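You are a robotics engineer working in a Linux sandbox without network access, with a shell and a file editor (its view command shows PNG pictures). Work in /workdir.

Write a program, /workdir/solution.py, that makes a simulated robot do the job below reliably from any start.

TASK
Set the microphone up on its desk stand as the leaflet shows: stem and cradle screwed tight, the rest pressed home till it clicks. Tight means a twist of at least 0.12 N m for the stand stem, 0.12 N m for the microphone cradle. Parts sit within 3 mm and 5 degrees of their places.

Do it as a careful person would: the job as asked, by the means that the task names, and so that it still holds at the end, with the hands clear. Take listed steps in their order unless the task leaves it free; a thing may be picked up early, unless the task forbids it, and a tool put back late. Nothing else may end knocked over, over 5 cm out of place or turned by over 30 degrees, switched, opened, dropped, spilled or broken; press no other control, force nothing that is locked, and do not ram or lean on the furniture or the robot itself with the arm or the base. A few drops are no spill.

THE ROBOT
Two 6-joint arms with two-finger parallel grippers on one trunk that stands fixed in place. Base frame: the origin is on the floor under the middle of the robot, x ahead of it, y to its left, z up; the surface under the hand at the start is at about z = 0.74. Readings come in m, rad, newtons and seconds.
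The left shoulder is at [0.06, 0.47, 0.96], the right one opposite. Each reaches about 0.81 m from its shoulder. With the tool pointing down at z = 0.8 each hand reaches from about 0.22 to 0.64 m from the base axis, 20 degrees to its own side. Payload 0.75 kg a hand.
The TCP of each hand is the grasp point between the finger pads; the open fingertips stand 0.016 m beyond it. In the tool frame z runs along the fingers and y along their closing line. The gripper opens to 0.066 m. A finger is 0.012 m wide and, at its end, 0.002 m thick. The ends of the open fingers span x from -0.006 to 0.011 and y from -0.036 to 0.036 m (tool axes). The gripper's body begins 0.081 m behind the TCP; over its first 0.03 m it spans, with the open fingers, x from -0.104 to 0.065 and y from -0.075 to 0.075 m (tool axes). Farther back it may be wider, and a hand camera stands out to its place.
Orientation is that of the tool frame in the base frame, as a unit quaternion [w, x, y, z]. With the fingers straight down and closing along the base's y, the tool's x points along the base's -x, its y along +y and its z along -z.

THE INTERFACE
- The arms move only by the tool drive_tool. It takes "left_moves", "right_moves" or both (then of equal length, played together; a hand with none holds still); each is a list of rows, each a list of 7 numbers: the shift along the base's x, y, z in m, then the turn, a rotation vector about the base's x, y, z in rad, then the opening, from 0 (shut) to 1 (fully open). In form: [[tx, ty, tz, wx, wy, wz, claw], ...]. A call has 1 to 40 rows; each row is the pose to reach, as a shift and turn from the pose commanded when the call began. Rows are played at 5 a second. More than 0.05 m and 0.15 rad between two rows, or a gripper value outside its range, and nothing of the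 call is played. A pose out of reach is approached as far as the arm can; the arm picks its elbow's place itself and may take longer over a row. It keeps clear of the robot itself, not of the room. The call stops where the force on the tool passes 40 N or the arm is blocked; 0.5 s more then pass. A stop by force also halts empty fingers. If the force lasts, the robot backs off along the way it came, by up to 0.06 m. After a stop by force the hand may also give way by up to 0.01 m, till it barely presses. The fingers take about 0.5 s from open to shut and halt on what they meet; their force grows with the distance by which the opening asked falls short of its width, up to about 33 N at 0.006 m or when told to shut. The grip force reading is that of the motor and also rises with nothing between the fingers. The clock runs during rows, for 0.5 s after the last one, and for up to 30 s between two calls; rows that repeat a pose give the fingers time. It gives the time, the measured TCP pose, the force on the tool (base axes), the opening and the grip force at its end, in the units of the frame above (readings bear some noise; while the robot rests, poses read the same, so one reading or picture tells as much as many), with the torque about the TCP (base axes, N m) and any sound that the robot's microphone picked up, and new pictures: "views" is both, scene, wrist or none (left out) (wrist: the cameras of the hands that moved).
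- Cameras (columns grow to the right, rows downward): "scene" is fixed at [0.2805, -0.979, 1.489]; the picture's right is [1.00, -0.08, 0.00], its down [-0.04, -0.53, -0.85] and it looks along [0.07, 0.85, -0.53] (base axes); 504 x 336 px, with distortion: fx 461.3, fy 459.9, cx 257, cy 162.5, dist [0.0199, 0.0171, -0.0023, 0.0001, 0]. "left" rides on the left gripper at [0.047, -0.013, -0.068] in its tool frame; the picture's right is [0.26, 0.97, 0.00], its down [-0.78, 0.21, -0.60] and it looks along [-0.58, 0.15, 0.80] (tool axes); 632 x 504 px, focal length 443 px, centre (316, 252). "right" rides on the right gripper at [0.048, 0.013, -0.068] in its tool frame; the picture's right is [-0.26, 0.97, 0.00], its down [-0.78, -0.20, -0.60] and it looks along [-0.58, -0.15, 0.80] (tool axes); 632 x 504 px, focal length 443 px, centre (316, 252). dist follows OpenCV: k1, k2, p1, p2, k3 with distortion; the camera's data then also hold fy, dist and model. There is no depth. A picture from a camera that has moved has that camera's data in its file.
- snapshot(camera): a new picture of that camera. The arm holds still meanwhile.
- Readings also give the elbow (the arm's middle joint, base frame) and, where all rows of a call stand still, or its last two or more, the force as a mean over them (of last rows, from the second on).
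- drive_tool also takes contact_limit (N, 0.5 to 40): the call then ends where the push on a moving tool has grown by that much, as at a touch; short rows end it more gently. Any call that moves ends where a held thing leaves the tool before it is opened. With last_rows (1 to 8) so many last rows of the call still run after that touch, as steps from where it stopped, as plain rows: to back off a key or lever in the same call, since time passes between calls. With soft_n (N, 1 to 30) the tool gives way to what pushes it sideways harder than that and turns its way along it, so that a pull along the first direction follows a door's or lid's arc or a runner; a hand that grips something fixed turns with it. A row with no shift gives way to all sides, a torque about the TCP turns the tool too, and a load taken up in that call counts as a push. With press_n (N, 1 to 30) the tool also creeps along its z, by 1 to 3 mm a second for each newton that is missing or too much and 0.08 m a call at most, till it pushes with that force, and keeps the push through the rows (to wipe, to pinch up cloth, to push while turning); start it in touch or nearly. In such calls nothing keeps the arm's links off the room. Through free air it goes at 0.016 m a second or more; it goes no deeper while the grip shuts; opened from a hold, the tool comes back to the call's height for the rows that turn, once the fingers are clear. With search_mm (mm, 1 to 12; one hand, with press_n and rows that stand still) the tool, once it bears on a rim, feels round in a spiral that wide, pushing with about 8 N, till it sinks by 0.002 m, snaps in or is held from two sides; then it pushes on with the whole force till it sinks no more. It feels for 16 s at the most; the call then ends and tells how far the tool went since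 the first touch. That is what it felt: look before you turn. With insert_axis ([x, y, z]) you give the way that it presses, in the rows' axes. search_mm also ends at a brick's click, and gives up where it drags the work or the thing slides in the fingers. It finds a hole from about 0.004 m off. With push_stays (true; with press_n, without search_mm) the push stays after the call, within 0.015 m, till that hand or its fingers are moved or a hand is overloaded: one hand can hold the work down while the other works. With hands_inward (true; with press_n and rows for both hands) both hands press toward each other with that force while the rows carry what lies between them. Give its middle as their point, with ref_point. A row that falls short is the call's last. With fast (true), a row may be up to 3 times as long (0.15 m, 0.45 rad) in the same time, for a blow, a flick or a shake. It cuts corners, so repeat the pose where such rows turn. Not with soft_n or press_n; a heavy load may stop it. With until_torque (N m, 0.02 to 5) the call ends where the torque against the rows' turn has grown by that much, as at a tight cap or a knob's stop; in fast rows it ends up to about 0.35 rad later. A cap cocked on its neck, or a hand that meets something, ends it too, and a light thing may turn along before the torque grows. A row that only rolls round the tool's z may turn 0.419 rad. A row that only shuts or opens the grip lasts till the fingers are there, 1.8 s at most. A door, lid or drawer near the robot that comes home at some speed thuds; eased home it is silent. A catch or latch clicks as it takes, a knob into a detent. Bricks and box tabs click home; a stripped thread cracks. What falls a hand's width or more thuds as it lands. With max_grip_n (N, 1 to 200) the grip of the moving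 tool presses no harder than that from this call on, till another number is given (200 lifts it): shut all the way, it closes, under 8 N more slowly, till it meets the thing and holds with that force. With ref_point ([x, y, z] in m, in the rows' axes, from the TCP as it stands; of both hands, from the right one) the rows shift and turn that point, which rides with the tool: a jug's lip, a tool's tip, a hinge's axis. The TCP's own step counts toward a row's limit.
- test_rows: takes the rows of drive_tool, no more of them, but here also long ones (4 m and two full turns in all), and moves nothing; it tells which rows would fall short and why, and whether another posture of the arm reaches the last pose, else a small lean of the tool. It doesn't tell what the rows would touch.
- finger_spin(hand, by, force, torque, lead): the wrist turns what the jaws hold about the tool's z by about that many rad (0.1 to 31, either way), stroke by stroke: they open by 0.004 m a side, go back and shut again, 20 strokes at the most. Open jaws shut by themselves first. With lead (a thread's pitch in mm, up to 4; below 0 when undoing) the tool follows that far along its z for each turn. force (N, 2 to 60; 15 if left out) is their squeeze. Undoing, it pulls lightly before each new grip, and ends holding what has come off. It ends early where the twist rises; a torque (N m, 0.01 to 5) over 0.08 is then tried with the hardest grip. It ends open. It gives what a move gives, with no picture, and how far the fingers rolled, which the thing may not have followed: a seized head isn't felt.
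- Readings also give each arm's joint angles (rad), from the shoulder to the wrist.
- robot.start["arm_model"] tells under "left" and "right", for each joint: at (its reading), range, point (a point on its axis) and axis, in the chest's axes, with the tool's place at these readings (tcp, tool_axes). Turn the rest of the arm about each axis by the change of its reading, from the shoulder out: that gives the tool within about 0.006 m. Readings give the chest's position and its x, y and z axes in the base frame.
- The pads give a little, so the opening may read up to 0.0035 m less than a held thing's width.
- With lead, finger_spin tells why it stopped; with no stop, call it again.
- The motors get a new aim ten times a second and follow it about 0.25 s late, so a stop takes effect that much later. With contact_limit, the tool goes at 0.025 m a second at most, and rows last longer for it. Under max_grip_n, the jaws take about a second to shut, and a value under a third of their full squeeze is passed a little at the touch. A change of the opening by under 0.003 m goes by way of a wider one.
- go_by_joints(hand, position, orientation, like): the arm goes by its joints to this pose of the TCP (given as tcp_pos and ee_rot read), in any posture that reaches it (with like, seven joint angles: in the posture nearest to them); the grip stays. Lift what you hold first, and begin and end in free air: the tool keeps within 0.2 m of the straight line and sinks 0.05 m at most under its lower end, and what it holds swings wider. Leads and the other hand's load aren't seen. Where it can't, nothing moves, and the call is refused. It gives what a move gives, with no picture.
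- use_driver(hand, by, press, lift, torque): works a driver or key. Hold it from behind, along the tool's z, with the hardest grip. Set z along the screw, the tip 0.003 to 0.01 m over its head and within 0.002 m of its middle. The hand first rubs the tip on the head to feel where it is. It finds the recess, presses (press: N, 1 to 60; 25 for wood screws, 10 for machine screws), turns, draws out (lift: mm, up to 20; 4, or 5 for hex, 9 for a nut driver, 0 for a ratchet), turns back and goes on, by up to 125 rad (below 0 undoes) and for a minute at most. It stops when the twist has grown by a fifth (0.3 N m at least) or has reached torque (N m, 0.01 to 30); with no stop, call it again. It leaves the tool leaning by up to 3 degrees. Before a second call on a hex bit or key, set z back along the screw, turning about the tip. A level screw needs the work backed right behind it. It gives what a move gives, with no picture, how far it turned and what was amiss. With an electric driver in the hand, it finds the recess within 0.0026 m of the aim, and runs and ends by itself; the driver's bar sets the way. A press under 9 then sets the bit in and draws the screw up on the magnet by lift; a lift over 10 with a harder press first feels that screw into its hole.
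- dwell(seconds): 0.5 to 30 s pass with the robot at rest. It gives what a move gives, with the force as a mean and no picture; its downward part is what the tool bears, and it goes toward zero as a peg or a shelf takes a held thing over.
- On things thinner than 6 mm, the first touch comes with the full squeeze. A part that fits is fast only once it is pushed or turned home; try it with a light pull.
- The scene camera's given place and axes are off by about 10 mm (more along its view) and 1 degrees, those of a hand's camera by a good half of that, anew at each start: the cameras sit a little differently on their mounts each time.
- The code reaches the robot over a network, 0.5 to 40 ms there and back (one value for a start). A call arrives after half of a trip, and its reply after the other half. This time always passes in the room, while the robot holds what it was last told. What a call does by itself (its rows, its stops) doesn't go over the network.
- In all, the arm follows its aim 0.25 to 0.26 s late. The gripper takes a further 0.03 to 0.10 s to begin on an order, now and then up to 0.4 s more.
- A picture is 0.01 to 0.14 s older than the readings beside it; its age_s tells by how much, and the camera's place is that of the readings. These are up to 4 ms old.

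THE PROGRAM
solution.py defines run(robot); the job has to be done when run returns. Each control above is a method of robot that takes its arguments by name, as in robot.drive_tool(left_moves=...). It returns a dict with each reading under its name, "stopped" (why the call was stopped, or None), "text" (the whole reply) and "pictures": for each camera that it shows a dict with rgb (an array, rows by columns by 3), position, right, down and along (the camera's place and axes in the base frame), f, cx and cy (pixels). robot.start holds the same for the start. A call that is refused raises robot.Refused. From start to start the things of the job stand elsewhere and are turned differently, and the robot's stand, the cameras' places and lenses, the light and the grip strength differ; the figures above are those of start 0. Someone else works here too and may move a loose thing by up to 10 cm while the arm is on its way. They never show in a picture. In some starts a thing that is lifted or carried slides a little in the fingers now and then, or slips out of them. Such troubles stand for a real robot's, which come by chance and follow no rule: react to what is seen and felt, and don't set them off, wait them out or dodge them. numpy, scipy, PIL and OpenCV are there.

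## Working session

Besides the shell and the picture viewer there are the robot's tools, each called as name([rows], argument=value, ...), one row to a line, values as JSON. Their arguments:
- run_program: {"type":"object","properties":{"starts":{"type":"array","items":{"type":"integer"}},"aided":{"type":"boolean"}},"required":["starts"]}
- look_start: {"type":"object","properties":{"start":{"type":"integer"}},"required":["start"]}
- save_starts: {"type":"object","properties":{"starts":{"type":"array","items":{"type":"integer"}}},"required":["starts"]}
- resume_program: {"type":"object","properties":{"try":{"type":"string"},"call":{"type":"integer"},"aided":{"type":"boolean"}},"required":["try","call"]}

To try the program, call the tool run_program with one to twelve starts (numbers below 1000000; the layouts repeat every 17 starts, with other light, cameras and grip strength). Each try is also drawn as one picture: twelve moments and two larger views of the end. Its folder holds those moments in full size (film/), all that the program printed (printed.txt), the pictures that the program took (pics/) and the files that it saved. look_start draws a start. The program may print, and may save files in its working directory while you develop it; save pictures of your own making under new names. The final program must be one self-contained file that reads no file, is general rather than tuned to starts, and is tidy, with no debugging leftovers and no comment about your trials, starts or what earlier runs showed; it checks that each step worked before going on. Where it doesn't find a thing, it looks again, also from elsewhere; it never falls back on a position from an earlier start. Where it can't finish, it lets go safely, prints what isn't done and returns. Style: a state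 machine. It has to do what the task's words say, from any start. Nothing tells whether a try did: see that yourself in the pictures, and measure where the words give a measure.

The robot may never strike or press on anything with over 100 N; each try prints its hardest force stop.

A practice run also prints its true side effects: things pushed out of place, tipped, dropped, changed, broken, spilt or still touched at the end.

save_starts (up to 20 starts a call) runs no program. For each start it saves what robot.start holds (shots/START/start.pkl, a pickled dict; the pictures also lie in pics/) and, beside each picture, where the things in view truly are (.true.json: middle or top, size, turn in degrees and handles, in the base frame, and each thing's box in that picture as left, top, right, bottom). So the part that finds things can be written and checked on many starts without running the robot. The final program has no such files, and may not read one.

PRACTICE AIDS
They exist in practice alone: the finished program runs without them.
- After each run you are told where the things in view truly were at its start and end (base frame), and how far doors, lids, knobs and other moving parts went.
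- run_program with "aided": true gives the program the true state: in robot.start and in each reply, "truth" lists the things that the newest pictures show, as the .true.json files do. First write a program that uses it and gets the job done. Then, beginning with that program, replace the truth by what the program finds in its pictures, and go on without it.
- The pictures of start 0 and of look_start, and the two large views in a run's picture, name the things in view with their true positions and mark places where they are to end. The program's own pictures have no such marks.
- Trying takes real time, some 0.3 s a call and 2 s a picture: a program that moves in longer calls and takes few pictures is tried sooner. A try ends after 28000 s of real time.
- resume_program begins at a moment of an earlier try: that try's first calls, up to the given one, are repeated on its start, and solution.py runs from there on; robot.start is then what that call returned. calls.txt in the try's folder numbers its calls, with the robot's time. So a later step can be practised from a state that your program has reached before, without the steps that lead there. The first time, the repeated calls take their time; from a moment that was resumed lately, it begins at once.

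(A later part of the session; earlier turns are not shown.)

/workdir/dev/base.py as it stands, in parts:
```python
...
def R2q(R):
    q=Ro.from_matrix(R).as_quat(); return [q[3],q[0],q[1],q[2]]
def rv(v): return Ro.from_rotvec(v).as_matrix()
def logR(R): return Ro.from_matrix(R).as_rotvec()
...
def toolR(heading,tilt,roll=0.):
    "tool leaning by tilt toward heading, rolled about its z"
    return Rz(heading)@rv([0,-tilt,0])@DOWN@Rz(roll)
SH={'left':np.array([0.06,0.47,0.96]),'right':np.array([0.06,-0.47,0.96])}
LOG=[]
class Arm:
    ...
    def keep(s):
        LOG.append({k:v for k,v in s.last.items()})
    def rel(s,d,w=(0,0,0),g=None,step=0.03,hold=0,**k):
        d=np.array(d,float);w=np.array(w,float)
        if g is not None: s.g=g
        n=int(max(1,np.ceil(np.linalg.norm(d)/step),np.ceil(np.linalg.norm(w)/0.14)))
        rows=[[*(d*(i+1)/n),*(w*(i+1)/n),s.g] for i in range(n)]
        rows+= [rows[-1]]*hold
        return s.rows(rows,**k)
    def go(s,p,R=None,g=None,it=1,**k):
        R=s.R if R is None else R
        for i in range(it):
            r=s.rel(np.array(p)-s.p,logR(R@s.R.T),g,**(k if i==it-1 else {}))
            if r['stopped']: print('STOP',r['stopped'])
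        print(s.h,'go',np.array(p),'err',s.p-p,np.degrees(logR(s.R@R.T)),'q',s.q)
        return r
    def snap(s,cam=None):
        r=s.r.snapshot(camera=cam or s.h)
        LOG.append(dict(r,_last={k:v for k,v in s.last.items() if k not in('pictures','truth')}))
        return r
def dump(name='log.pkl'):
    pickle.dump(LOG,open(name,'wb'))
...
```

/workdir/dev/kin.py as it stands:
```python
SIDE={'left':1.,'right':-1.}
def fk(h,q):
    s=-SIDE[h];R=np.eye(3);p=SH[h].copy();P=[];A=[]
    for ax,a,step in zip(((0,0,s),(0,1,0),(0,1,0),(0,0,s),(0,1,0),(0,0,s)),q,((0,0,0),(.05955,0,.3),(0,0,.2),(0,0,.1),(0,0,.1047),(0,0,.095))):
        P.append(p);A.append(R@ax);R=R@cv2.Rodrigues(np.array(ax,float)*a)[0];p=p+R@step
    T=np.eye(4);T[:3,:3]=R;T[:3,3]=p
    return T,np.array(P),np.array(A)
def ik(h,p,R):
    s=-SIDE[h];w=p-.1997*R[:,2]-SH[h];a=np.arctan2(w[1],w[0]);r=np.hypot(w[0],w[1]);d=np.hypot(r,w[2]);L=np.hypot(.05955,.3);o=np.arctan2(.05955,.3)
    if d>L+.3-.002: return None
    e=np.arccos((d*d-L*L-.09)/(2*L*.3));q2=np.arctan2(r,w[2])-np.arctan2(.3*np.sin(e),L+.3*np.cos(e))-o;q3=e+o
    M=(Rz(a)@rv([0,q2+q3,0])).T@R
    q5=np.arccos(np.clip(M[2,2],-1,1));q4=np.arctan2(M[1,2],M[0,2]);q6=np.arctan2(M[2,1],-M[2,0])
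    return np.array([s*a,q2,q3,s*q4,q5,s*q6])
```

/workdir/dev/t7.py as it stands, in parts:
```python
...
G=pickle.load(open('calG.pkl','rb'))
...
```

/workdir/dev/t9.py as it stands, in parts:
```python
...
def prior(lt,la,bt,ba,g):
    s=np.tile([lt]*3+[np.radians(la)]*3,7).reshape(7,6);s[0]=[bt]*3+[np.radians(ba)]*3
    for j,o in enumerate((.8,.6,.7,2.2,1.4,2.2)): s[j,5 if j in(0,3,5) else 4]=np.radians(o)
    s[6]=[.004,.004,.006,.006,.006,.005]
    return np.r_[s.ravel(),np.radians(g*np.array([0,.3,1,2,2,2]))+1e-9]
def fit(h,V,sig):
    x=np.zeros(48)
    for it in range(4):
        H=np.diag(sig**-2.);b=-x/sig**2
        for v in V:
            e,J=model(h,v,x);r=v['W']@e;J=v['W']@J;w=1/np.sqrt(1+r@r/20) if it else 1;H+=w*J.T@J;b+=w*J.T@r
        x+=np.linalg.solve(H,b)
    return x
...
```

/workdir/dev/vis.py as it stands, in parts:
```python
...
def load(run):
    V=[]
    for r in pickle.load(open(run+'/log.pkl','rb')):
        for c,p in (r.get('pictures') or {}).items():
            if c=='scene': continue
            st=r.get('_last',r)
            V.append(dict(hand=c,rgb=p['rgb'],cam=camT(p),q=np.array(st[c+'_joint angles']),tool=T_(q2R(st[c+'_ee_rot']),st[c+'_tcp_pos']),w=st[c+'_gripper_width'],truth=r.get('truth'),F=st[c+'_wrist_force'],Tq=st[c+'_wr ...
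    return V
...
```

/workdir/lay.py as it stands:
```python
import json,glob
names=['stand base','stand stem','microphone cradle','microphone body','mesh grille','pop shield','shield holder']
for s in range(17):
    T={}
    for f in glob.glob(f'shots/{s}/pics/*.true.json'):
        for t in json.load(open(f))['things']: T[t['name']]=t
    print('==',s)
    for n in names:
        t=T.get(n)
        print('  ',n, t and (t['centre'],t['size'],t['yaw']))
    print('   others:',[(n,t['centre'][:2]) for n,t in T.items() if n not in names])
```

View /workdir/start0/pics/000_scene.png

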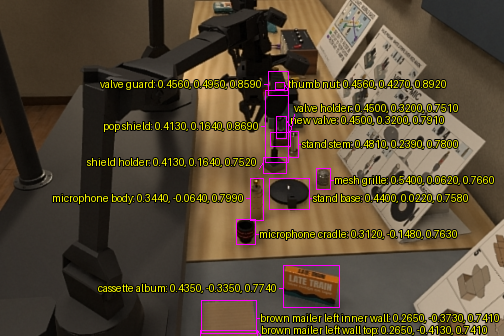

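```bash
cd /workdir; python3 lay.py | grep -v others; cat dev/t9.py; ls runs/006_start7 runs/006_start7/film; cat runs/006_start7/calls.txt | head
```

```text
== 0
   stand base ([0.44, 0.022, 0.758], [0.126, 0.11, 0.036], -90.0)
   stand stem ([0.481, 0.239, 0.78], [0.028, 0.028, 0.081], -10.0)
   microphone cradle ([0.312, -0.148, 0.763], [0.044, 0.043, 0.046], 145.0)
   microphone body ([0.344, -0.064, 0.799], [0.03, 0.029, 0.119], 163.0)
   mesh grille ([0.54, 0.062, 0.766], [0.036, 0.036, 0.052], -33.0)
   pop shield ([0.413, 0.164, 0.869], [0.016, 0.084, 0.243], -58.0)
   shield holder ([0.413, 0.164, 0.752], [0.048, 0.048, 0.024], -58.0)
== 1
   stand base ([0.44, 0.022, 0.758], [0.126, 0.11, 0.036], -90.0)
   stand stem ([0.409, 0.164, 0.78], [0.028, 0.028, 0.081], 84.0)
   microphone cradle ([0.286, 0.028, 0.763], [0.044, 0.043, 0.046], 50.0)
   microphone body ([0.293, -0.108, 0.799], [0.03, 0.029, 0.119], 72.0)
   mesh grille ([0.527, 0.168, 0.766], [0.036, 0.036, 0.052], 5.0)
   pop shield ([0.578, 0.093, 0.869], [0.016, 0.084, 0.243], -68.0)
   shield holder ([0.578, 0.093, 0.752], [0.048, 0.048, 0.024], -68.0)
== 2
   stand base ([0.49, 0.072, 0.758], [0.126, 0.11, 0.036], -90.0)
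   stand stem ([0.596, 0.161, 0.78], [0.028, 0.028, 0.081], 35.0)
   microphone cradle ([0.308, 0.058, 0.763], [0.044, 0.043, 0.046], 142.0)
   microphone body ([0.382, 0.07, 0.799], [0.03, 0.029, 0.119], 178.0)
   mesh grille ([0.361, -0.081, 0.766], [0.036, 0.036, 0.052], -131.0)
   pop shield ([0.439, 0.202, 0.869], [0.016, 0.084, 0.243], -48.0)
   shield holder ([0.439, 0.202, 0.752], [0.048, 0.048, 0.024], -48.0)
== 3
   stand base ([0.49, -0.078, 0.758], [0.126, 0.11, 0.036], -90.0)
   stand stem ([0.464, -0.267, 0.78], [0.028, 0.028, 0.081], -80.0)
   microphone cradle ([0.386, -0.007, 0.763], [0.044, 0.043, 0.046], 41.0)
   microphone body ([0.394, -0.177, 0.799], [0.03, 0.029, 0.119], 175.0)
   mesh grille ([0.548, 0.103, 0.766], [0.036, 0.036, 0.052], -54.0)
   pop shield ([0.598, 0.024, 0.869], [0.016, 0.084, 0.243], -68.0)
   shield holder ([0.598, 0.024, 0.752], [0.048, 0.048, 0.024], -68.0)
== 4
   stand base ([0.44, -0.128, 0.758], [0.126, 0.11, 0.036], -90.0)
   stand stem ([0.406, -0.258, 0.78], [0.028, 0.028, 0.081], -138.0)
   microphone cradle ([0.308, -0.127, 0.763], [0.044, 0.043, 0.046], 148.0)
   microphone body ([0.538, -0.263, 0.799], [0.03, 0.029, 0.119], -134.0)
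   mesh grille ([0.396, -0.02, 0.766], [0.036, 0.036, 0.052], 164.0)
   pop shield ([0.504, 0.045, 0.869], [0.016, 0.084, 0.243], -33.0)
   shield holder ([0.504, 0.045, 0.752], [0.048, 0.048, 0.024], -33.0)
== 5
   stand base ([0.44, -0.128, 0.758], [0.126, 0.11, 0.036], -90.0)
   stand stem ([0.496, -0.011, 0.78], [0.028, 0.028, 0.081], -37.0)
   microphone cradle ([0.575, -0.226, 0.763], [0.044, 0.043, 0.046], 5.0)
   microphone body ([0.328, -0.008, 0.799], [0.03, 0.029, 0.119], -114.0)
   mesh grille ([0.3, -0.227, 0.766], [0.036, 0.036, 0.052], 59.0)
   pop shield ([0.579, -0.045, 0.869], [0.016, 0.084, 0.243], -56.0)
   shield holder ([0.579, -0.045, 0.752], [0.048, 0.048, 0.024], -56.0)
== 6
   stand base ([0.44, -0.028, 0.758], [0.126, 0.11, 0.036], -90.0)
   stand stem ([0.535, 0.212, 0.78], [0.028, 0.028, 0.081], -17.0)
   microphone cradle ([0.588, -0.049, 0.763], [0.044, 0.043, 0.046], 168.0)
   microphone body ([0.625, -0.136, 0.799], [0.03, 0.029, 0.119], 174.0)
   mesh grille ([0.328, -0.178, 0.766], [0.036, 0.036, 0.052], -19.0)
   pop shield ([0.468, 0.143, 0.869], [0.016, 0.084, 0.243], -70.0)
   shield holder ([0.468, 0.143, 0.752], [0.048, 0.048, 0.024], -70.0)
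== 7
   stand base ([0.44, -0.028, 0.758], [0.126, 0.11, 0.036], -90.0)
   stand stem ([0.496, -0.196, 0.78], [0.028, 0.028, 0.081], 165.0)
   microphone cradle ([0.523, 0.114, 0.763], [0.044, 0.043, 0.046], 15.0)
   microphone body ([0.335, 0.076, 0.799], [0.03, 0.029, 0.119], -157.0)
   mesh grille ([0.315, -0.097, 0.766], [0.036, 0.036, 0.052], -105.0)
   pop shield ([0.414, 0.107, 0.869], [0.016, 0.084, 0.243], -31.0)
   shield holder ([0.414, 0.107, 0.752], [0.048, 0.048, 0.024], -31.0)
== 8
   stand base ([0.44, 0.022, 0.758], [0.126, 0.11, 0.036], -90.0)
   stand stem ([0.443, -0.104, 0.78], [0.028, 0.028, 0.081], 54.0)
   microphone cradle ([0.339, 0.019, 0.763], [0.044, 0.043, 0.046], 153.0)
   microphone body ([0.423, 0.128, 0.799], [0.03, 0.029, 0.119], -54.0)
   mesh grille ([0.543, 0.016, 0.766], [0.036, 0.036, 0.052], 132.0)
   pop shield ([0.574, 0.101, 0.869], [0.016, 0.084, 0.243], -39.0)
   shield holder ([0.574, 0.101, 0.752], [0.048, 0.048, 0.024], -39.0)
== 9
   stand base ([0.49, -0.128, 0.758], [0.126, 0.11, 0.036], -90.0)
   stand stem ([0.37, 0.029, 0.78], [0.028, 0.028, 0.081], -51.0)
   microphone cradle ([0.335, -0.163, 0.763], [0.044, 0.043, 0.046], 38.0)
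   microphone body ([0.589, -0.225, 0.799], [0.03, 0.029, 0.119], -130.0)
   mesh grille ([0.636, -0.145, 0.766], [0.036, 0.036, 0.052], -166.0)
   pop shield ([0.524, -0.005, 0.869], [0.016, 0.084, 0.243], -27.0)
   shield holder ([0.524, -0.005, 0.752], [0.048, 0.048, 0.024], -27.0)
== 10
   stand base ([0.44, -0.078, 0.758], [0.126, 0.11, 0.036], -90.0)
   stand stem ([0.576, 0.062, 0.78], [0.028, 0.028, 0.081], -5.0)
   microphone cradle ([0.562, -0.182, 0.763], [0.044, 0.043, 0.046], -75.0)
   microphone body ([0.379, -0.181, 0.799], [0.03, 0.029, 0.119], 117.0)
   mesh grille ([0.305, -0.075, 0.766], [0.036, 0.036, 0.052], -112.0)
   pop shield ([0.425, 0.097, 0.869], [0.016, 0.084, 0.243], -60.0)
   shield holder ([0.425, 0.097, 0.752], [0.048, 0.048, 0.024], -60.0)
== 11
   stand base ([0.44, -0.078, 0.758], [0.126, 0.11, 0.036], -90.0)
   stand stem ([0.336, -0.196, 0.78], [0.028, 0.028, 0.081], 71.0)
   microphone cradle ([0.588, -0.213, 0.763], [0.044, 0.043, 0.046], -63.0)
   microphone body ([0.444, -0.204, 0.799], [0.03, 0.029, 0.119], -64.0)
   mesh grille ([0.575, 0.025, 0.766], [0.036, 0.036, 0.052], -119.0)
   pop shield ([0.447, 0.076, 0.869], [0.016, 0.084, 0.243], -7.0)
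   shield holder ([0.447, 0.076, 0.752], [0.048, 0.048, 0.024], -7.0)
== 12
   stand base ([0.44, 0.022, 0.758], [0.126, 0.11, 0.036], -90.0)
   stand stem ([0.315, 0.055, 0.78], [0.028, 0.028, 0.081], -27.0)
   microphone cradle ([0.561, -0.055, 0.763], [0.044, 0.043, 0.046], -27.0)
   microphone body ([0.483, 0.14, 0.799], [0.03, 0.029, 0.119], 121.0)
   mesh grille ([0.292, 0.14, 0.766], [0.036, 0.036, 0.052], 41.0)
   pop shield ([0.451, 0.211, 0.869], [0.016, 0.084, 0.243], -67.0)
   shield holder ([0.451, 0.211, 0.752], [0.048, 0.048, 0.024], -67.0)
== 13
   stand base ([0.44, 0.022, 0.758], [0.126, 0.11, 0.036], -90.0)
   stand stem ([0.441, -0.124, 0.78], [0.028, 0.028, 0.081], -164.0)
   microphone cradle ([0.367, -0.112, 0.763], [0.044, 0.043, 0.046], 107.0)
   microphone body ([0.596, -0.134, 0.799], [0.03, 0.029, 0.119], -121.0)
   mesh grille ([0.341, 0.177, 0.766], [0.036, 0.036, 0.052], 114.0)
   pop shield ([0.501, 0.163, 0.869], [0.016, 0.084, 0.243], -22.0)
   shield holder ([0.501, 0.163, 0.752], [0.048, 0.048, 0.024], -22.0)
== 14
   stand base ([0.49, 0.072, 0.758], [0.126, 0.11, 0.036], -90.0)
   stand stem ([0.571, 0.233, 0.78], [0.028, 0.028, 0.081], -68.0)
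   microphone cradle ([0.364, -0.009, 0.763], [0.044, 0.043, 0.046], -68.0)
   microphone body ([0.558, -0.108, 0.799], [0.03, 0.029, 0.119], 34.0)
   mesh grille ([0.59, 0.077, 0.766], [0.036, 0.036, 0.052], -131.0)
   pop shield ([0.426, 0.204, 0.869], [0.016, 0.084, 0.243], -43.0)
   shield holder ([0.426, 0.204, 0.752], [0.048, 0.048, 0.024], -43.0)
== 15
   stand base ([0.49, -0.028, 0.758], [0.126, 0.11, 0.036], -90.0)
   stand stem ([0.411, 0.193, 0.78], [0.028, 0.028, 0.081], -175.0)
   microphone cradle ([0.62, -0.135, 0.763], [0.044, 0.043, 0.046], 4.0)
   microphone body ([0.353, -0.167, 0.799], [0.03, 0.029, 0.119], 84.0)
   mesh grille ([0.351, 0.084, 0.766], [0.036, 0.036, 0.052], 113.0)
   pop shield ([0.51, 0.17, 0.869], [0.016, 0.084, 0.243], -35.0)
   shield holder ([0.51, 0.17, 0.752], [0.048, 0.048, 0.024], -35.0)
== 16
   stand base ([0.44, -0.028, 0.758], [0.126, 0.11, 0.036], -90.0)
   stand stem ([0.376, 0.161, 0.78], [0.028, 0.028, 0.081], -131.0)
   microphone cradle ([0.429, -0.163, 0.763], [0.044, 0.043, 0.046], -44.0)
   microphone body ([0.593, -0.066, 0.799], [0.03, 0.029, 0.119], -178.0)
   mesh grille ([0.501, 0.185, 0.766], [0.036, 0.036, 0.052], 65.0)
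   pop shield ([0.484, 0.084, 0.869], [0.016, 0.084, 0.243], -76.0)
   shield holder ([0.484, 0.084, 0.752], [0.048, 0.048, 0.024], -76.0)
from t7 import *
for h in('left','right'):
    E=np.array([inv(v['tool'])@v['cam'] for k in G if k[1]==h for v in G[k]])
    Rm=Ro.from_matrix(E[:,:3,:3]).mean();print(h,E[:,:3,3].mean(0)*1e3,E[:,:3,3].std(0)*1e3,Rm.as_rotvec().round(5).tolist(),np.degrees((Rm.inv()*Ro.from_matrix(E[:,:3,:3])).as_rotvec().std(0)));print(Rm.as_matrix())
    M=T_(Rm.as_matrix(),E[:,:3,3].mean(0))
    for k in G:
        if k[1]==h:
            print('  ',k,np.mean([(inv(v['tool'])@v['cam'])[:3,3] for v in G[k]],0)*1e3)
            for v in G[k]: v['rd']=v['cam']@inv(M);v['M']=M;v['qq']=ik(h,v['rd'][:3,3],v['rd'][:3,:3])
    print('  joints vs cam',np.std([v['qq']-v['qr'] for k in G if k[1]==h for v in G[k] if v['qq'] is not None],0))
    print('  fk(joints) vs cam',np.std([fk(h,v['qr'])[0][:3,3]-v['rd'][:3,3] for k in G if k[1]==h for v in G[k]],0)*1e3)
def adj(T):
    R,p=T[:3,:3],T[:3,3];A=np.zeros((6,6));A[:3,:3]=A[3:,3:]=R;A[:3,3:]=np.cross(p,R.T).T;return A
STEP=((0,0,0),(.05955,0,.3),(0,0,.2),(0,0,.1),(0,0,.1047),(0,0,.095))
def model(h,v,x):
    q=v['qq'] if v['qq'] is not None else v['qr'];s=-SIDE[h];T=T_(p=SH[h]);J=np.zeros((6,48))
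    for j,ax in enumerate(((0,0,s),(0,1,0),(0,1,0),(0,0,s),(0,1,0),(0,0,s))):
        T=T@tw(x[6*j:6*j+6]);A=adj(T);J[:,6*j:6*j+6]=A;J[:,42+j]=A[:,3:]@ax*v['g'][j]
        T=T@T_(rv(np.array(ax)*(q[j]+x[42+j]*v['g'][j])))@T_(p=STEP[j])
    T=T@inv(fk(h,q)[0])@v['cam']@tw(x[36:42]);J[:,36:42]=adj(T)
    e=inv(T)@v['fit'];return np.r_[e[:3,3],logR(e[:3,:3])],adj(inv(T))@J
def prior(lt,la,bt,ba,g):
    s=np.tile([lt]*3+[np.radians(la)]*3,7).reshape(7,6);s[0]=[bt]*3+[np.radians(ba)]*3
    for j,o in enumerate((.8,.6,.7,2.2,1.4,2.2)): s[j,5 if j in(0,3,5) else 4]=np.radians(o)
    s[6]=[.004,.004,.006,.006,.006,.005]
    return np.r_[s.ravel(),np.radians(g*np.array([0,.3,1,2,2,2]))+1e-9]
def fit(h,V,sig):
    x=np.zeros(48)
    for it in range(4):
        H=np.diag(sig**-2.);b=-x/sig**2
        for v in V:
            e,J=model(h,v,x);r=v['W']@e;J=v['W']@J;w=1/np.sqrt(1+r@r/20) if it else 1;H+=w*J.T@J;b+=w*J.T@r
        x+=np.linalg.solve(H,b)
    return x
if __name__=='__main__':
  for pr in[(1e-6,1e-4,1e-6,1e-4,0),(1e-6,1e-4,.003,.3,0),(1e-6,1e-4,.003,.3,.1),(.001,1e-4,.003,.3,.1),(.001,.1,.003,.3,.1),(.002,.2,.002,.2,.1),(.002,.01,.002,.01,.1),(.004,.01,.002,.01,.1),(.0005,.2,.002,.2,.1)]:
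    E=[];C=0
    for k,V in G.items():
        for f in range(3):
            x=fit(k[1],V[f::3],prior(*pr))
            for i,v in enumerate(V):
                if i%3!=f: e=model(k[1],v,x)[0];E.append(e);C+=min(((v['W']@e)**2).sum(),60)
    E=np.array(E);print(pr,round(C/len(E),1),np.median(abs(E),0)[:3]*1e3,np.degrees(np.median(abs(E),0)[3:]))
  X={k:fit(k[1],V,prior(.002,.1,.003,.3,.1)) for k,V in G.items()}
  pickle.dump({k:(x,G[k][0]['M']) for k,x in X.items()},open('calX.pkl','wb'))
  A=np.array(list(X.values()));print((A[:,:42].reshape(-1,7,6)*([1e3]*3+[57.3]*3)).mean(0).round(2));print((A[:,:42].reshape(-1,7,6)*([1e3]*3+[57.3]*3)).std(0).round(2));print(np.degrees(A[:,42:]))
runs/006_start7:
calls.txt
film
film.png
log.pkl
pics
printed.txt
solution.py

runs/006_start7/film:
00_0s.png
01_11s.png
02_31s.png
03_44s.png
04_59s.png
05_71s.png
06_89s.png
07_99s.png
08_111s.png
09_125s.png
10_148s.png
11_157s.png
1 2.5 s drive_tool
2 5.1 s drive_tool
3 5.1 s snapshot
4 7.6 s drive_tool
5 7.6 s snapshot
6 9.8 s drive_tool
7 9.8 s snapshot
8 11.5 s drive_tool
9 11.5 s snapshot
10 15.4 s drive_tool
```

```bash
cd /workdir/dev; export OMP_NUM_THREADS=1 OPENBLAS_NUM_THREADS=1; python3 - <<'E'
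from t9 import *
X={k:fit(k[1],V,prior(1e-6,1e-4,.003,.3,0)) for k,V in G.items()}
out={}
for k,x in X.items():
    y=x[:42].reshape(7,6)
    s=-SIDE[k[1]]
    d=[0,y[1,4],y[2,4],s*y[3,5],y[4,4],s*y[5,5]]
    out[k]=np.r_[y[0],d,y[6]].round(6).tolist()
    print(k,(y[0]*([1e3]*3+[57.3]*3)).round(1),np.degrees(d).round(1),(y[6]*([1e3]*3+[57.3]*3)).round(1))
open('cals.py','w').write('CAL='+repr(out)+'\n')
E
cat cals.py | head -c 600; python3 - <<'E'
import pickle
L=pickle.load(open('/workdir/runs/006_start11/log.pkl','rb'))
print(L[0]['text'])
E
```

```text
left [ 47.626  -12.5795 -67.8826] [0.4651 0.4389 0.1854] [-0.54322, -0.41862, 1.265] [0.0616 0.0699 0.0472]
[[ 0.2553 -0.7761 -0.5766]
 [ 0.9669  0.205   0.1521]
 [ 0.0001 -0.5964  0.8027]]
   (7, 'left') [ 47.8316 -12.1352 -67.966 ]
   (8, 'left') [ 46.9781 -12.4664 -67.7271]
   (11, 'left') [ 47.9842 -12.7408 -67.9442]
   (13, 'left') [ 47.7102 -12.9756 -67.8933]
  joints vs cam [0.0008 0.0025 0.0042 0.0014 0.0021 0.0011]
  fk(joints) vs cam [0.4939 0.525  0.334 ]
right [ 47.5271  12.6937 -68.5555] [0.3466 0.3539 0.2231] [-0.44829, -0.58237, 1.7601] [0.0643 0.0606 0.0588]
[[-0.2568 -0.7756 -0.5767]
 [ 0.9665 -0.2062 -0.153 ]
 [-0.0003 -0.5966  0.8025]]
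   (7, 'right') [ 47.2208  12.7023 -68.485 ]
   (8, 'right') [ 47.7492  12.3422 -68.7806]
   (11, 'right') [ 47.4584  12.914  -68.4979]
   (13, 'right') [ 47.685   12.8202 -68.4553]
  joints vs cam [0.001  0.0017 0.0028 0.001  0.0017 0.0016]
  fk(joints) vs cam [0.3621 0.4382 0.3759]
(7, 'right') [ 3.5 -2.4 -1.3  0.1  0.1 -0.8] [ 0.   0.1 -0.3  2.6  1.3 -2.1] [ 5.2  0.2  5.5 -0.1 -0.1 -0.1]
(7, 'left') [ 3.5 -0.5  0.  -0.3 -0.3  0.4] [ 0.   0.4  0.2  0.9  1.  -1.7] [ 1.5 -4.9 -3.1  0.4 -0.4 -0.2]
(8, 'right') [ 6.8  4.2  0.3 -0.3  0.1  0.6] [ 0.  -0.1  0.2 -2.5  2.1  2.5] [-0.7 -0.2  9.5  0.  -0.7 -0.3]
(8, 'left') [-2.5  0.8 -0.6 -0.1  0.4  0.2] [ 0.  -0.2 -0.4  0.5 -0.2 -2.6] [ 3.2  5.7 -4.2  0.  -0.1  0. ]
(11, 'right') [-2.1  0.5 -2.1 -0.   0.   0.7] [ 0.   0.2 -0.4 -1.9 -0.4 -0.9] [ 5.1  3.   5.1 -0.  -0.2 -0.2]
(11, 'left') [-4.4 -1.4 -1.4  0.2 -0.4  0.4] [ 0.   0.2 -0.4  0.4  0.1  2.4] [-1.1 -1.2 -2.7  0.   0.1  0. ]
(13, 'right') [ 6.7  2.3  0.9 -0.   0.5  0.9] [ 0.  -0.2  0.2 -3.1  1.8 -0. ] [ -3.2   5.6 -10.4   0.4  -0.1  -0. ]
(13, 'left') [-1.3 -1.8  0.5  0.4  0.  -0.5] [ 0.   0.  -0.2 -1.8 -0.5  2.2] [ 0.6  1.7  0.5 -0.3 -0.3 -0.2]
CAL={(7, 'right'): [0.003513, -0.002445, -0.001269, 0.001432, 0.001254, -0.014348, 0.0, 0.001869, -0.004495, 0.046081, 0.022838, -0.036428, 0.00516, 0.000165, 0.00548, -0.001599, -0.001429, -0.002016], (7, 'left'): [0.003517, -0.000468, 0.0, -0.004371, -0.006043, 0.006868, 0.0, 0.006765, 0.003432, 0.016277, 0.017685, -0.029569, 0.001522, -0.004939, -0.003084, 0.007723, -0.00737, -0.003136], (8, 'right'): [0.006788, 0.004194, 0.000319, -0.00549, 0.002173, 0.010072, 0.0, -0.002112, 0.003253, -0.043234, 0.036696, 0.043115, -0.000741, -0.000151, 0.009461, 0.000397, -0.011558, -0.004986], (8, 'leftclock: 3.4
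left_tcp_pos: [0.2237, 0.4189, 1.1306]
left_ee_rot: [0.001, 0.147, 0.989, -0.01]
left_wrist_force: [3.2, -1.5, 2.6]
left_wrist_torque: [-0.01, -0.21, 0.02]
left_gripper_width: 0.0659
left_finger_force: 0.1
left_joint angles: [0.281, -0.586, 0.0, 1.862, 0.019, 1.862, -0.01]
left_elbow: [-0.0518, 0.502, 1.243]
right_tcp_pos: [0.2865, -0.2076, 1.1209]
right_ee_rot: [-0.004, -0.001, 1.0, -0.005]
right_wrist_force: [-0.3, 0.2, -0.4]
right_wrist_torque: [-0.07, 0.02, 0.0]
right_gripper_width: 0.0659
right_finger_force: 0.2
right_joint angles: [0.859, -0.014, 0.0, 1.384, 0.0, 1.785, 0.855]
right_elbow: [0.096, -0.428, 1.261]
left joints allow a turn about the tool's z of: [2.967, -2.967]
chest position: [0.0001, -0.0001, 0.96]
chest axes: [[1.0, 0.0, 0.0], [0.0, 1.0, 0.0], [0.0, 0.0, 1.0]]
```

```bash
cd /workdir; cat > dev/phys.py <<'E'
def T_(R=np.eye(3),p=(0,0,0)):
    T=np.eye(4);T[:3,:3]=R;T[:3,3]=p;return T
def inv(T): return T_(T[:3,:3].T,-T[:3,:3].T@T[:3,3])
def tw(x): return T_(rv(x[3:6]),x[:3])
TR={}
def upd(r):
    for t in r.get('truth') or []: TR[t['name']]=t
def show(*n):
    for k in n:
        t=TR.get(k); print('    T',k,t and (t['centre'],t['yaw'],t.get('tilt')))
def extra(r):
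    return ' | '.join(l for l in r['text'].split('\n') if not l.startswith(('left_','right_','chest','clock','left joints','right joints')))
class CA(Arm):
    def __init__(s,robot,h,x,g=1.):
        Arm.__init__(s,robot,h);s.g=g;x=np.array(x);s.B=T_(p=SH[h])@tw(x[:6])@T_(p=-SH[h]);s.d=x[6:12]
    @property
    def Tt(s):
        q=ik(s.h,s.p,s.R)
        if q is None: q=np.delete(s.q,2)
        return s.B@fk(s.h,q+s.d)[0]
    def read(s,T):
        T=inv(s.B)@T;q=ik(s.h,T[:3,3],T[:3,:3]);assert q is not None,'unreachable'
        return fk(s.h,q-s.d)[0]
    def to(s,p,R=None,g=None,it=1,**k):
        R=s.Tt[:3,:3] if R is None else R
        T=s.read(T_(R,p))
        for i in range(it):
            r=s.rel(T[:3,3]-s.p,logR(T[:3,:3]@s.R.T),g,**k)
            s.rep('to',r,p,R)
        return r
    def rep(s,tag,r=None,p=None,R=None):
        r=r or s.last;s.last=r;upd(r);T=s.Tt
        e='' if p is None else 'err %s %s'%(((T[:3,3]-p)*1e3).round(1),np.degrees(logR(T[:3,:3]@R.T)).round(1))
        print(len(LOG),'%.1f'%r['clock'],s.h,tag,T[:3,3],'z',T[:2,2].round(3),e,'F',s.F,'T',s.T,'w',s.w,r[s.h+'_finger_force'],'q6',s.q[-1],extra(r))
    def do(s,name,**k):
        r=getattr(s.r,name)(**k);s.last=r;s.keep();s.rep(name,r);return r
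    def look(s,*n,cam=None):
        upd(s.snap(cam));show(*n)
ST,CR,BO,GR,BA,PS,HO='stand stem','microphone cradle','microphone body','mesh grille','stand base','pop shield','shield holder'
def xy(n,z): return np.array([*TR[n]['centre'][:2],z])
def head(h,p): return np.arctan2(*(np.array(p)-SH[h])[1::-1])
E
cat > dev/p1.py <<'E'
def run(robot):
    upd(robot.start);L=CA(robot,'left',CAL[11,'left']);A=CA(robot,'right',CAL[11,'right'])
    L.to([0.25,0.3,1.1],toolR(-.5,0))
    p=xy(ST,0.79);R=toolR(head('right',p),0)
    A.to(p+[0,0,.12],R,it=2);A.look(ST)
    p=xy(ST,0.79)
    A.to(p+[0,0,.05],R,it=2,g=.7);A.to(p,R,it=2);A.look(ST)
    A.rep('grip',A.rel([0,0,0],g=0,hold=2));A.look(ST)
    A.to(p+[0,0,.14],R);A.look(ST)
    b=xy(BA,0)+[0,.008,0];R=toolR(head('right',b),0)
    A.to(b+[0,0,.93],R);A.to(b+[0,0,.83],R,it=3);A.look(ST,BA)
    A.rep('down',A.rel([0,0,-.03],step=.005,contact_limit=5));A.look(ST,BA)
    A.rep('press',A.rel([0,0,0],hold=4,press_n=6));A.look(ST,BA)
    for i in range(3):
        A.do('finger_spin',hand='right',by=6.3,force=15,torque=.15,lead=1.5);A.look(ST,BA)
    dump()
E
cat dev/base.py dev/kin.py dev/cals.py dev/phys.py dev/p1.py > solution.py
```

```text
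(no output)
```

run_program(starts=[11], aided=true)

```text
start 11: the program ran to its end; ended at 43 s after 28 calls; force stops 0; side effects: none; picture: runs/007_start11/film.png
truly, at the start (base frame, m): stand stem middle [0.336, -0.196, 0.78], turned 71.0 degrees; microphone cradle middle [0.588, -0.213, 0.763], turned -63.0 degrees; microphone body middle [0.444, -0.204, 0.799], turned -64.0 degrees; mesh grille middle [0.575, 0.025, 0.766], turned -119.0 degrees; pop shield middle [0.447, 0.076, 0.869], turned -7.0 degrees; shield holder middle [0.447, 0.076, 0.752], turned -7.0 degrees; new valve middle [0.45, 0.22, 0.791], turned -90.0 degrees; stand base middle [0.44, -0.078, 0.758], turned -90.0 degrees; valve holder middle [0.45, 0.22, 0.751], turned -90.0 degrees; milky valve middle [0.456, 0.369, 0.828], turned -90.0 degrees; preamp gain knob middle [0.413, 0.331, 0.764], turned to -140.0 degrees (shut -140.0, open 140.0); valve guard middle [0.456, 0.395, 0.859], turned -90.0 degrees; cassette album middle [0.435, -0.435, 0.774], turned -22.0 degrees; valve middle [0.456, 0.421, 0.828], turned -90.0 degrees
truly, at the end (base frame, m): stand stem middle [0.347, -0.146, 0.752], turned -132.0 degrees; microphone cradle middle [0.588, -0.213, 0.763], turned -63.0 degrees; microphone body middle [0.444, -0.204, 0.799], turned -64.0 degrees; mesh grille middle [0.575, 0.025, 0.766], turned -119.0 degrees; pop shield middle [0.447, 0.076, 0.869], turned -7.0 degrees; stand base middle [0.44, -0.078, 0.758], turned -90.0 degrees; shield holder middle [0.447, 0.076, 0.752], turned -7.0 degrees; thumb nut middle [0.456, 0.327, 0.892], turned -90.0 degrees; new valve middle [0.45, 0.22, 0.791], turned -90.0 degrees; valve holder middle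 [0.45, 0.22, 0.751], turned -90.0 degrees; leaflet middle [0.768, -0.063, 0.873], turned -89.0 degrees; valve guard middle [0.456, 0.395, 0.859], turned -90.0 degrees; thumb nut middle [0.456, 0.463, 0.892], turned -90.0 degrees; milky valve middle [0.456, 0.369, 0.828], turned -90.0 degrees; valve middle [0.456, 0.421, 0.828], turned -90.0 degrees; preamp gain knob middle [0.413, 0.331, 0.764], turned to -140.0 degrees (shut -140.0, open 140.0)
truly, parts that move: preamp gain knob turns from -140 (shut) to 140 (open) degrees: -140 at the start, -140 to -140 on the way, -140 at the end; brown mailer left inner wall turns from 90 (shut) to 0 (open) degrees: 0 at the start, 0 to 0 on the way, 0 at the end; brown mailer left wall top turns from 90 (shut) to 0 (open) degrees: 0 at the start, 0 to 0 on the way, 0 at the end; brown mailer left outer wall turns from 90 (shut) to 0 (open) degrees: -0 at the start, -0 to -0 on the way, -0 at the end
ht to [ 0.3316 -0.2012  0.9128] z [-0.026 -0.024] err [ -4.4  -5.2 -17.2] [-1.4  1.5 -0.2] F [ 0.9  0.7 -6.6] T [ 0.13 -0.05 -0.06] w 0.0168 31.8 q6 0.012 
    T stand stem ([0.331, -0.201, 0.905], 71.0, 2)
14 14.1 right to [ 0.4447 -0.0687  0.9386] z [0.015 0.012] err [4.7 1.3 8.6] [ 0.7 -0.8 -0.4] F [-9.7 -9.9 -3.3] T [ 0.04 -0.08  0.01] w 0.0168 32.0 q6 0.016 
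15 15.5 right to [ 0.4379 -0.071   0.8346] z [0.006 0.006] err [-2.1 -1.   4.6] [ 0.3 -0.3  0.2] F [0.  1.3 1. ] T [-0.15  0.03  0.02] w 0.0168 32.0 q6 0.01 
16 16.2 right to [ 0.4377 -0.0708  0.8244] z [-0.004 -0.007] err [-2.3 -0.8 -5.6] [-0.4  0.2  0.2] F [ -8.6 -10.3  -0.4] T [ 0.09 -0.18 -0.01] w 0.0168 32.6 q6 0.01 
17 17.0 right to [ 0.4398 -0.0686  0.8308] z [-0.004 -0.005] err [-0.2  1.4  0.8] [-0.3  0.2  0.2] F [-9.1 -9.3 -0.7] T [ 0.13 -0.19  0.02] w 0.0168 31.8 q6 0.01 
    T stand stem ([0.44, -0.068, 0.823], 73.0, 1)
    T stand base ([0.44, -0.078, 0.758], -90.0, 0)
19 18.6 right down [ 0.4418 -0.0668  0.8185] z [-0.002 -0.002]  F [-0.1 -0.4 -0.3] T [-0.06 -0.02 -0.01] w 0.0168 32.4 q6 0.005 stopped in row 5 (right hand): the force on the tool changed by as much as was asked; the commanded pose now lies on the row's line, as far along as the tool got
    T stand stem ([0.442, -0.066, 0.811], 73.0, 2)
    T stand base ([0.44, -0.078, 0.758], -90.0, 0)
21 20.2 right press [ 0.4427 -0.0666  0.8183] z [0.002 0.004]  F [-5.  -5.1  4.1] T [-0.09 -0.09  0.06] w 0.0168 32.4 q6 0.005 
    T stand stem ([0.443, -0.066, 0.811], 73.0, 3)
    T stand base ([0.44, -0.078, 0.758], -90.0, 0)
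23 39.0 right finger_spin [ 0.442  -0.0757  0.8151] z [0.008 0.003]  F [1.5 1.1 0.2] T [-0.12  0.18 -0.02] w 0.0 0.0 q6 2.756 fingers rolled: 2.618 | strokes: 2 | stopped: the grip shut on nothing
    T stand stem ([0.347, -0.146, 0.752], -132.0, 95)
    T stand base ([0.44, -0.078, 0.758], -90.0, 0)
25 41.1 right finger_spin [ 0.442  -0.0757  0.8151] z [0.008 0.003]  F [0.5 1.  0.3] T [-0.07  0.15  0.01] w 0.0 0.0 q6 2.756 fingers rolled: 0.0 | strokes: 0 | stopped: the jaws are shut, and hold nothing
    T stand stem ([0.347, -0.146, 0.752], -132.0, 95)
    T stand base ([0.44, -0.078, 0.758], -90.0, 0)
27 43.2 right finger_spin [ 0.4421 -0.0757  0.815 ] z [0.008 0.003]  F [0.  1.  0.5] T [-0.09  0.16  0.01] w 0.0 0.0 q6 2.756 fingers rolled: 0.0 | strokes: 0 | stopped: the jaws are shut, and hold nothing
    T stand stem ([0.347, -0.146, 0.752], -132.0, 95)
    T stand base ([0.44, -0.078, 0.758], -90.0, 0)
```

```bash
cd /workdir; head -c 3500 runs/007_start11/printed.txt; ls runs/007_start11/pics
```

```text
1 2.6 left to [0.2517 0.2975 1.1052] z [-0.006 -0.015] err [ 1.7 -2.5  5.2] [-0.9  0.4  0.2] F [ 3.7 -4.   2.1] T [-0.07 -0.21  0.02] w 0.0659 0.1 q6 0.162 
2 4.7 right to [ 0.3353 -0.1969  0.9142] z [-0.005  0.009] err [-0.7 -0.9  4.2] [0.5 0.3 0. ] F [0.7 1.1 2.6] T [-0.15  0.11  0.01] w 0.0659 0.0 q6 0.0 
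3 5.5 right to [ 0.3363 -0.1978  0.9093] z [-0.005  0.003] err [ 0.3 -1.8 -0.7] [ 0.1  0.3 -0.1] F [ 0.  -1.3  3. ] T [-0.03  0.18 -0.07] w 0.0659 0.1 q6 0.003 
    T stand stem ([0.336, -0.196, 0.78], 71.0, 0)
5 6.7 right to [ 0.3371 -0.1964  0.8414] z [0.003 0.001] err [ 1.1 -0.4  1.4] [ 0.1 -0.2  0. ] F [ 0.2 -0.3  3.1] T [-0.09  0.19 -0.04] w 0.0461 0.2 q6 0.009 
6 7.4 right to [ 0.3359 -0.1952  0.8397] z [0.004 0.004] err [-0.1  0.8 -0.3] [ 0.2 -0.2  0. ] F [1.3 0.6 3.3] T [-0.14  0.16 -0.04] w 0.0461 0.1 q6 0.012 
7 8.4 right to [ 0.3352 -0.1943  0.7918] z [-0.001 -0.002] err [-0.8  1.7  1.8] [-0.1  0.1  0.2] F [1.3 1.3 3.2] T [-0.15  0.07  0.03] w 0.0461 0.0 q6 0.012 
8 9.1 right to [ 0.3344 -0.1947  0.7887] z [-0.001 -0.002] err [-1.6  1.3 -1.3] [-0.1  0.1  0.2] F [0.7 2.  2.8] T [-0.18  0.14  0.06] w 0.0461 0.0 q6 0.012 
    T stand stem ([0.336, -0.196, 0.78], 71.0, 0)
10 10.7 right grip [ 0.335  -0.1955  0.7885] z [-0.     0.001]  F [1.7 1.5 2.5] T [-0.16  0.09  0.03] w 0.017 32.0 q6 0.01 
    T stand stem ([0.335, -0.195, 0.781], 71.0, 1)
12 12.3 right to [ 0.3316 -0.2012  0.9128] z [-0.026 -0.024] err [ -4.4  -5.2 -17.2] [-1.4  1.5 -0.2] F [ 0.9  0.7 -6.6] T [ 0.13 -0.05 -0.06] w 0.0168 31.8 q6 0.012 
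    T stand stem ([0.331, -0.201, 0.905], 71.0, 2)
14 14.1 right to [ 0.4447 -0.0687  0.9386] z [0.015 0.012] err [4.7 1.3 8.6] [ 0.7 -0.8 -0.4] F [-9.7 -9.9 -3.3] T [ 0.04 -0.08  0.01] w 0.0168 32.0 q6 0.016 
15 15.5 right to [ 0.4379 -0.071   0.8346] z [0.006 0.006] err [-2.1 -1.   4.6] [ 0.3 -0.3  0.2] F [0.  1.3 1. ] T [-0.15  0.03  0.02] w 0.0168 32.0 q6 0.01 
16 16.2 right to [ 0.4377 -0.0708  0.8244] z [-0.004 -0.007] err [-2.3 -0.8 -5.6] [-0.4  0.2  0.2] F [ -8.6 -10.3  -0.4] T [ 0.09 -0.18 -0.01] w 0.0168 32.6 q6 0.01 
17 17.0 right to [ 0.4398 -0.0686  0.8308] z [-0.004 -0.005] err [-0.2  1.4  0.8] [-0.3  0.2  0.2] F [-9.1 -9.3 -0.7] T [ 0.13 -0.19  0.02] w 0.0168 31.8 q6 0.01 
    T stand stem ([0.44, -0.068, 0.823], 73.0, 1)
    T stand base ([0.44, -0.078, 0.758], -90.0, 0)
19 18.6 right down [ 0.4418 -0.0668  0.8185] z [-0.002 -0.002]  F [-0.1 -0.4 -0.3] T [-0.06 -0.02 -0.01] w 0.0168 32.4 q6 0.005 stopped in row 5 (right hand): the force on the tool changed by as much as was asked; the commanded pose now lies on the row's line, as far along as the tool got
    T stand stem ([0.442, -0.066, 0.811], 73.0, 2)
    T stand base ([0.44, -0.078, 0.758], -90.0, 0)
21 20.2 right press [ 0.4427 -0.0666  0.8183] z [0.002 0.004]  F [-5.  -5.1  4.1] T [-0.09 -0.09  0.06] w 0.0168 32.4 q6 0.005 
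    T stand stem ([0.443, -0.066, 0.811], 73.0, 3)
    T stand base ([0.44, -0.078, 0.758], -90.0, 0)
23 39.0 right finger_spin [ 0.442  -0.0757  0.8151] z [0.008 0.003]  F [1.5 1.1 0.2] T [-0.12  0.18 -0.02] w 0.0 0.0 q6 2.756 fingers rolled: 2.618 | strokes: 2 | stopped: the grip shut on nothing
    T stand stem ([0.347, -0.146, 0.752], -132.0, 95)
    T stand base ([0.44, -0.078, 0.758], -90.0, 0)
25 41.1 right finger_spin [ 0.442  -0.0757  0.8151] z [0.008 0.003]  F [0.5 1.  0.3] T [-0.07  0.15  0.01] w 0.0 0.0 q6 2.756 fingers rolled: 0.0 | strokes: 0 | stopped: the jaws are shut, and hold nothing
    T stand stem ([0.347, -0000_left.json
000_left.png
000_right.json
000_right.png
000_scene.json
000_scene.png
005_right.json
005_right.png
010_right.json
010_right.png
013_right.json
013_right.png
015_right.json
015_right.png
021_right.json
021_right.png
023_right.json
023_right.png
025_right.json
025_right.png
028_right.json
028_right.png
030_right.json
030_right.png
032_right.json
032_right.png
```

View /workdir/runs/007_start11/film.png

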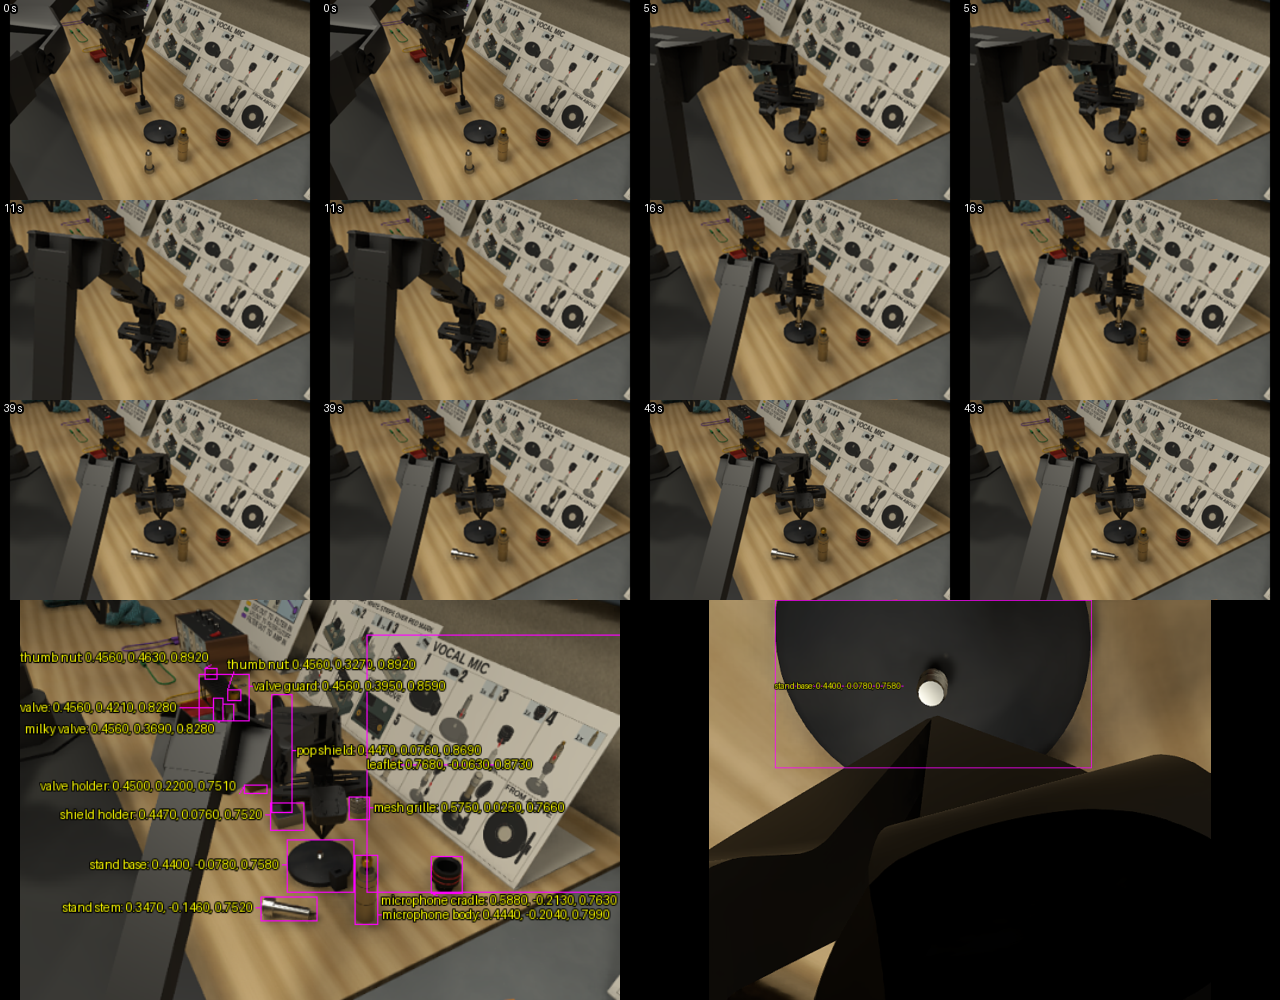

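```bash
cd /workdir; cat > dev/p2.py <<'E'
def run(robot):
    D=[]
    arms={h:Arm(robot,h) for h in SH}
    rng=np.random.default_rng(1)
    for h in ('right','left'):
        A=arms[h];s=SIDE[h]
        if h=='right':arms['left'].go([0.22,.42,1.12],toolR(-.3,0))
        else: arms['right'].go([0.22,-.42,1.12],toolR(.3,0))
        A.last=arms['left' if h=='right' else 'right'].last
        for p,tilt in (([0.3,s*.3,1.1],0),([0.44,s*.12,1.08],0),([.5,s*.3,1.05],.6)):
            R=toolR(np.arctan2(p[1]-s*.47,p[0]-.06),tilt)
            A.last=robot.go_by_joints(hand=h,position=p,orientation=[float(x) for x in R2q(R)])
            qc=ik(h,np.array(p),R);C=T_(R,p)
            D.append((h,qc.copy(),dict(A.last),'abs'))
            steps=[np.ones(6)*.005]*6+[-np.ones(6)*.005]*10+[rng.normal(size=6)*.01 for i in range(10)]+[rng.normal(size=6)*.04 for i in range(4)]
            for i,d in enumerate(steps):
                d=d*[1,1,1,2,1,2]*([1,1,-1,1,1,1] if i<16 else 1)
                qc=qc+d;N=fk(h,qc)[0]
                A.rel(N[:3,3]-C[:3,3],logR(N[:3,:3]@C[:3,:3].T),hold=2 if i%2 else 0);C=N
                D.append((h,qc.copy(),dict(A.last),i%2))
            D.append((h,qc.copy(),dict(robot.dwell(seconds=3)),'dwell'))
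    pickle.dump(D,open('id.pkl','wb'))
E
cat dev/base.py dev/kin.py dev/cals.py dev/phys.py dev/p2.py > solution.py
```

```text
(no output)
```

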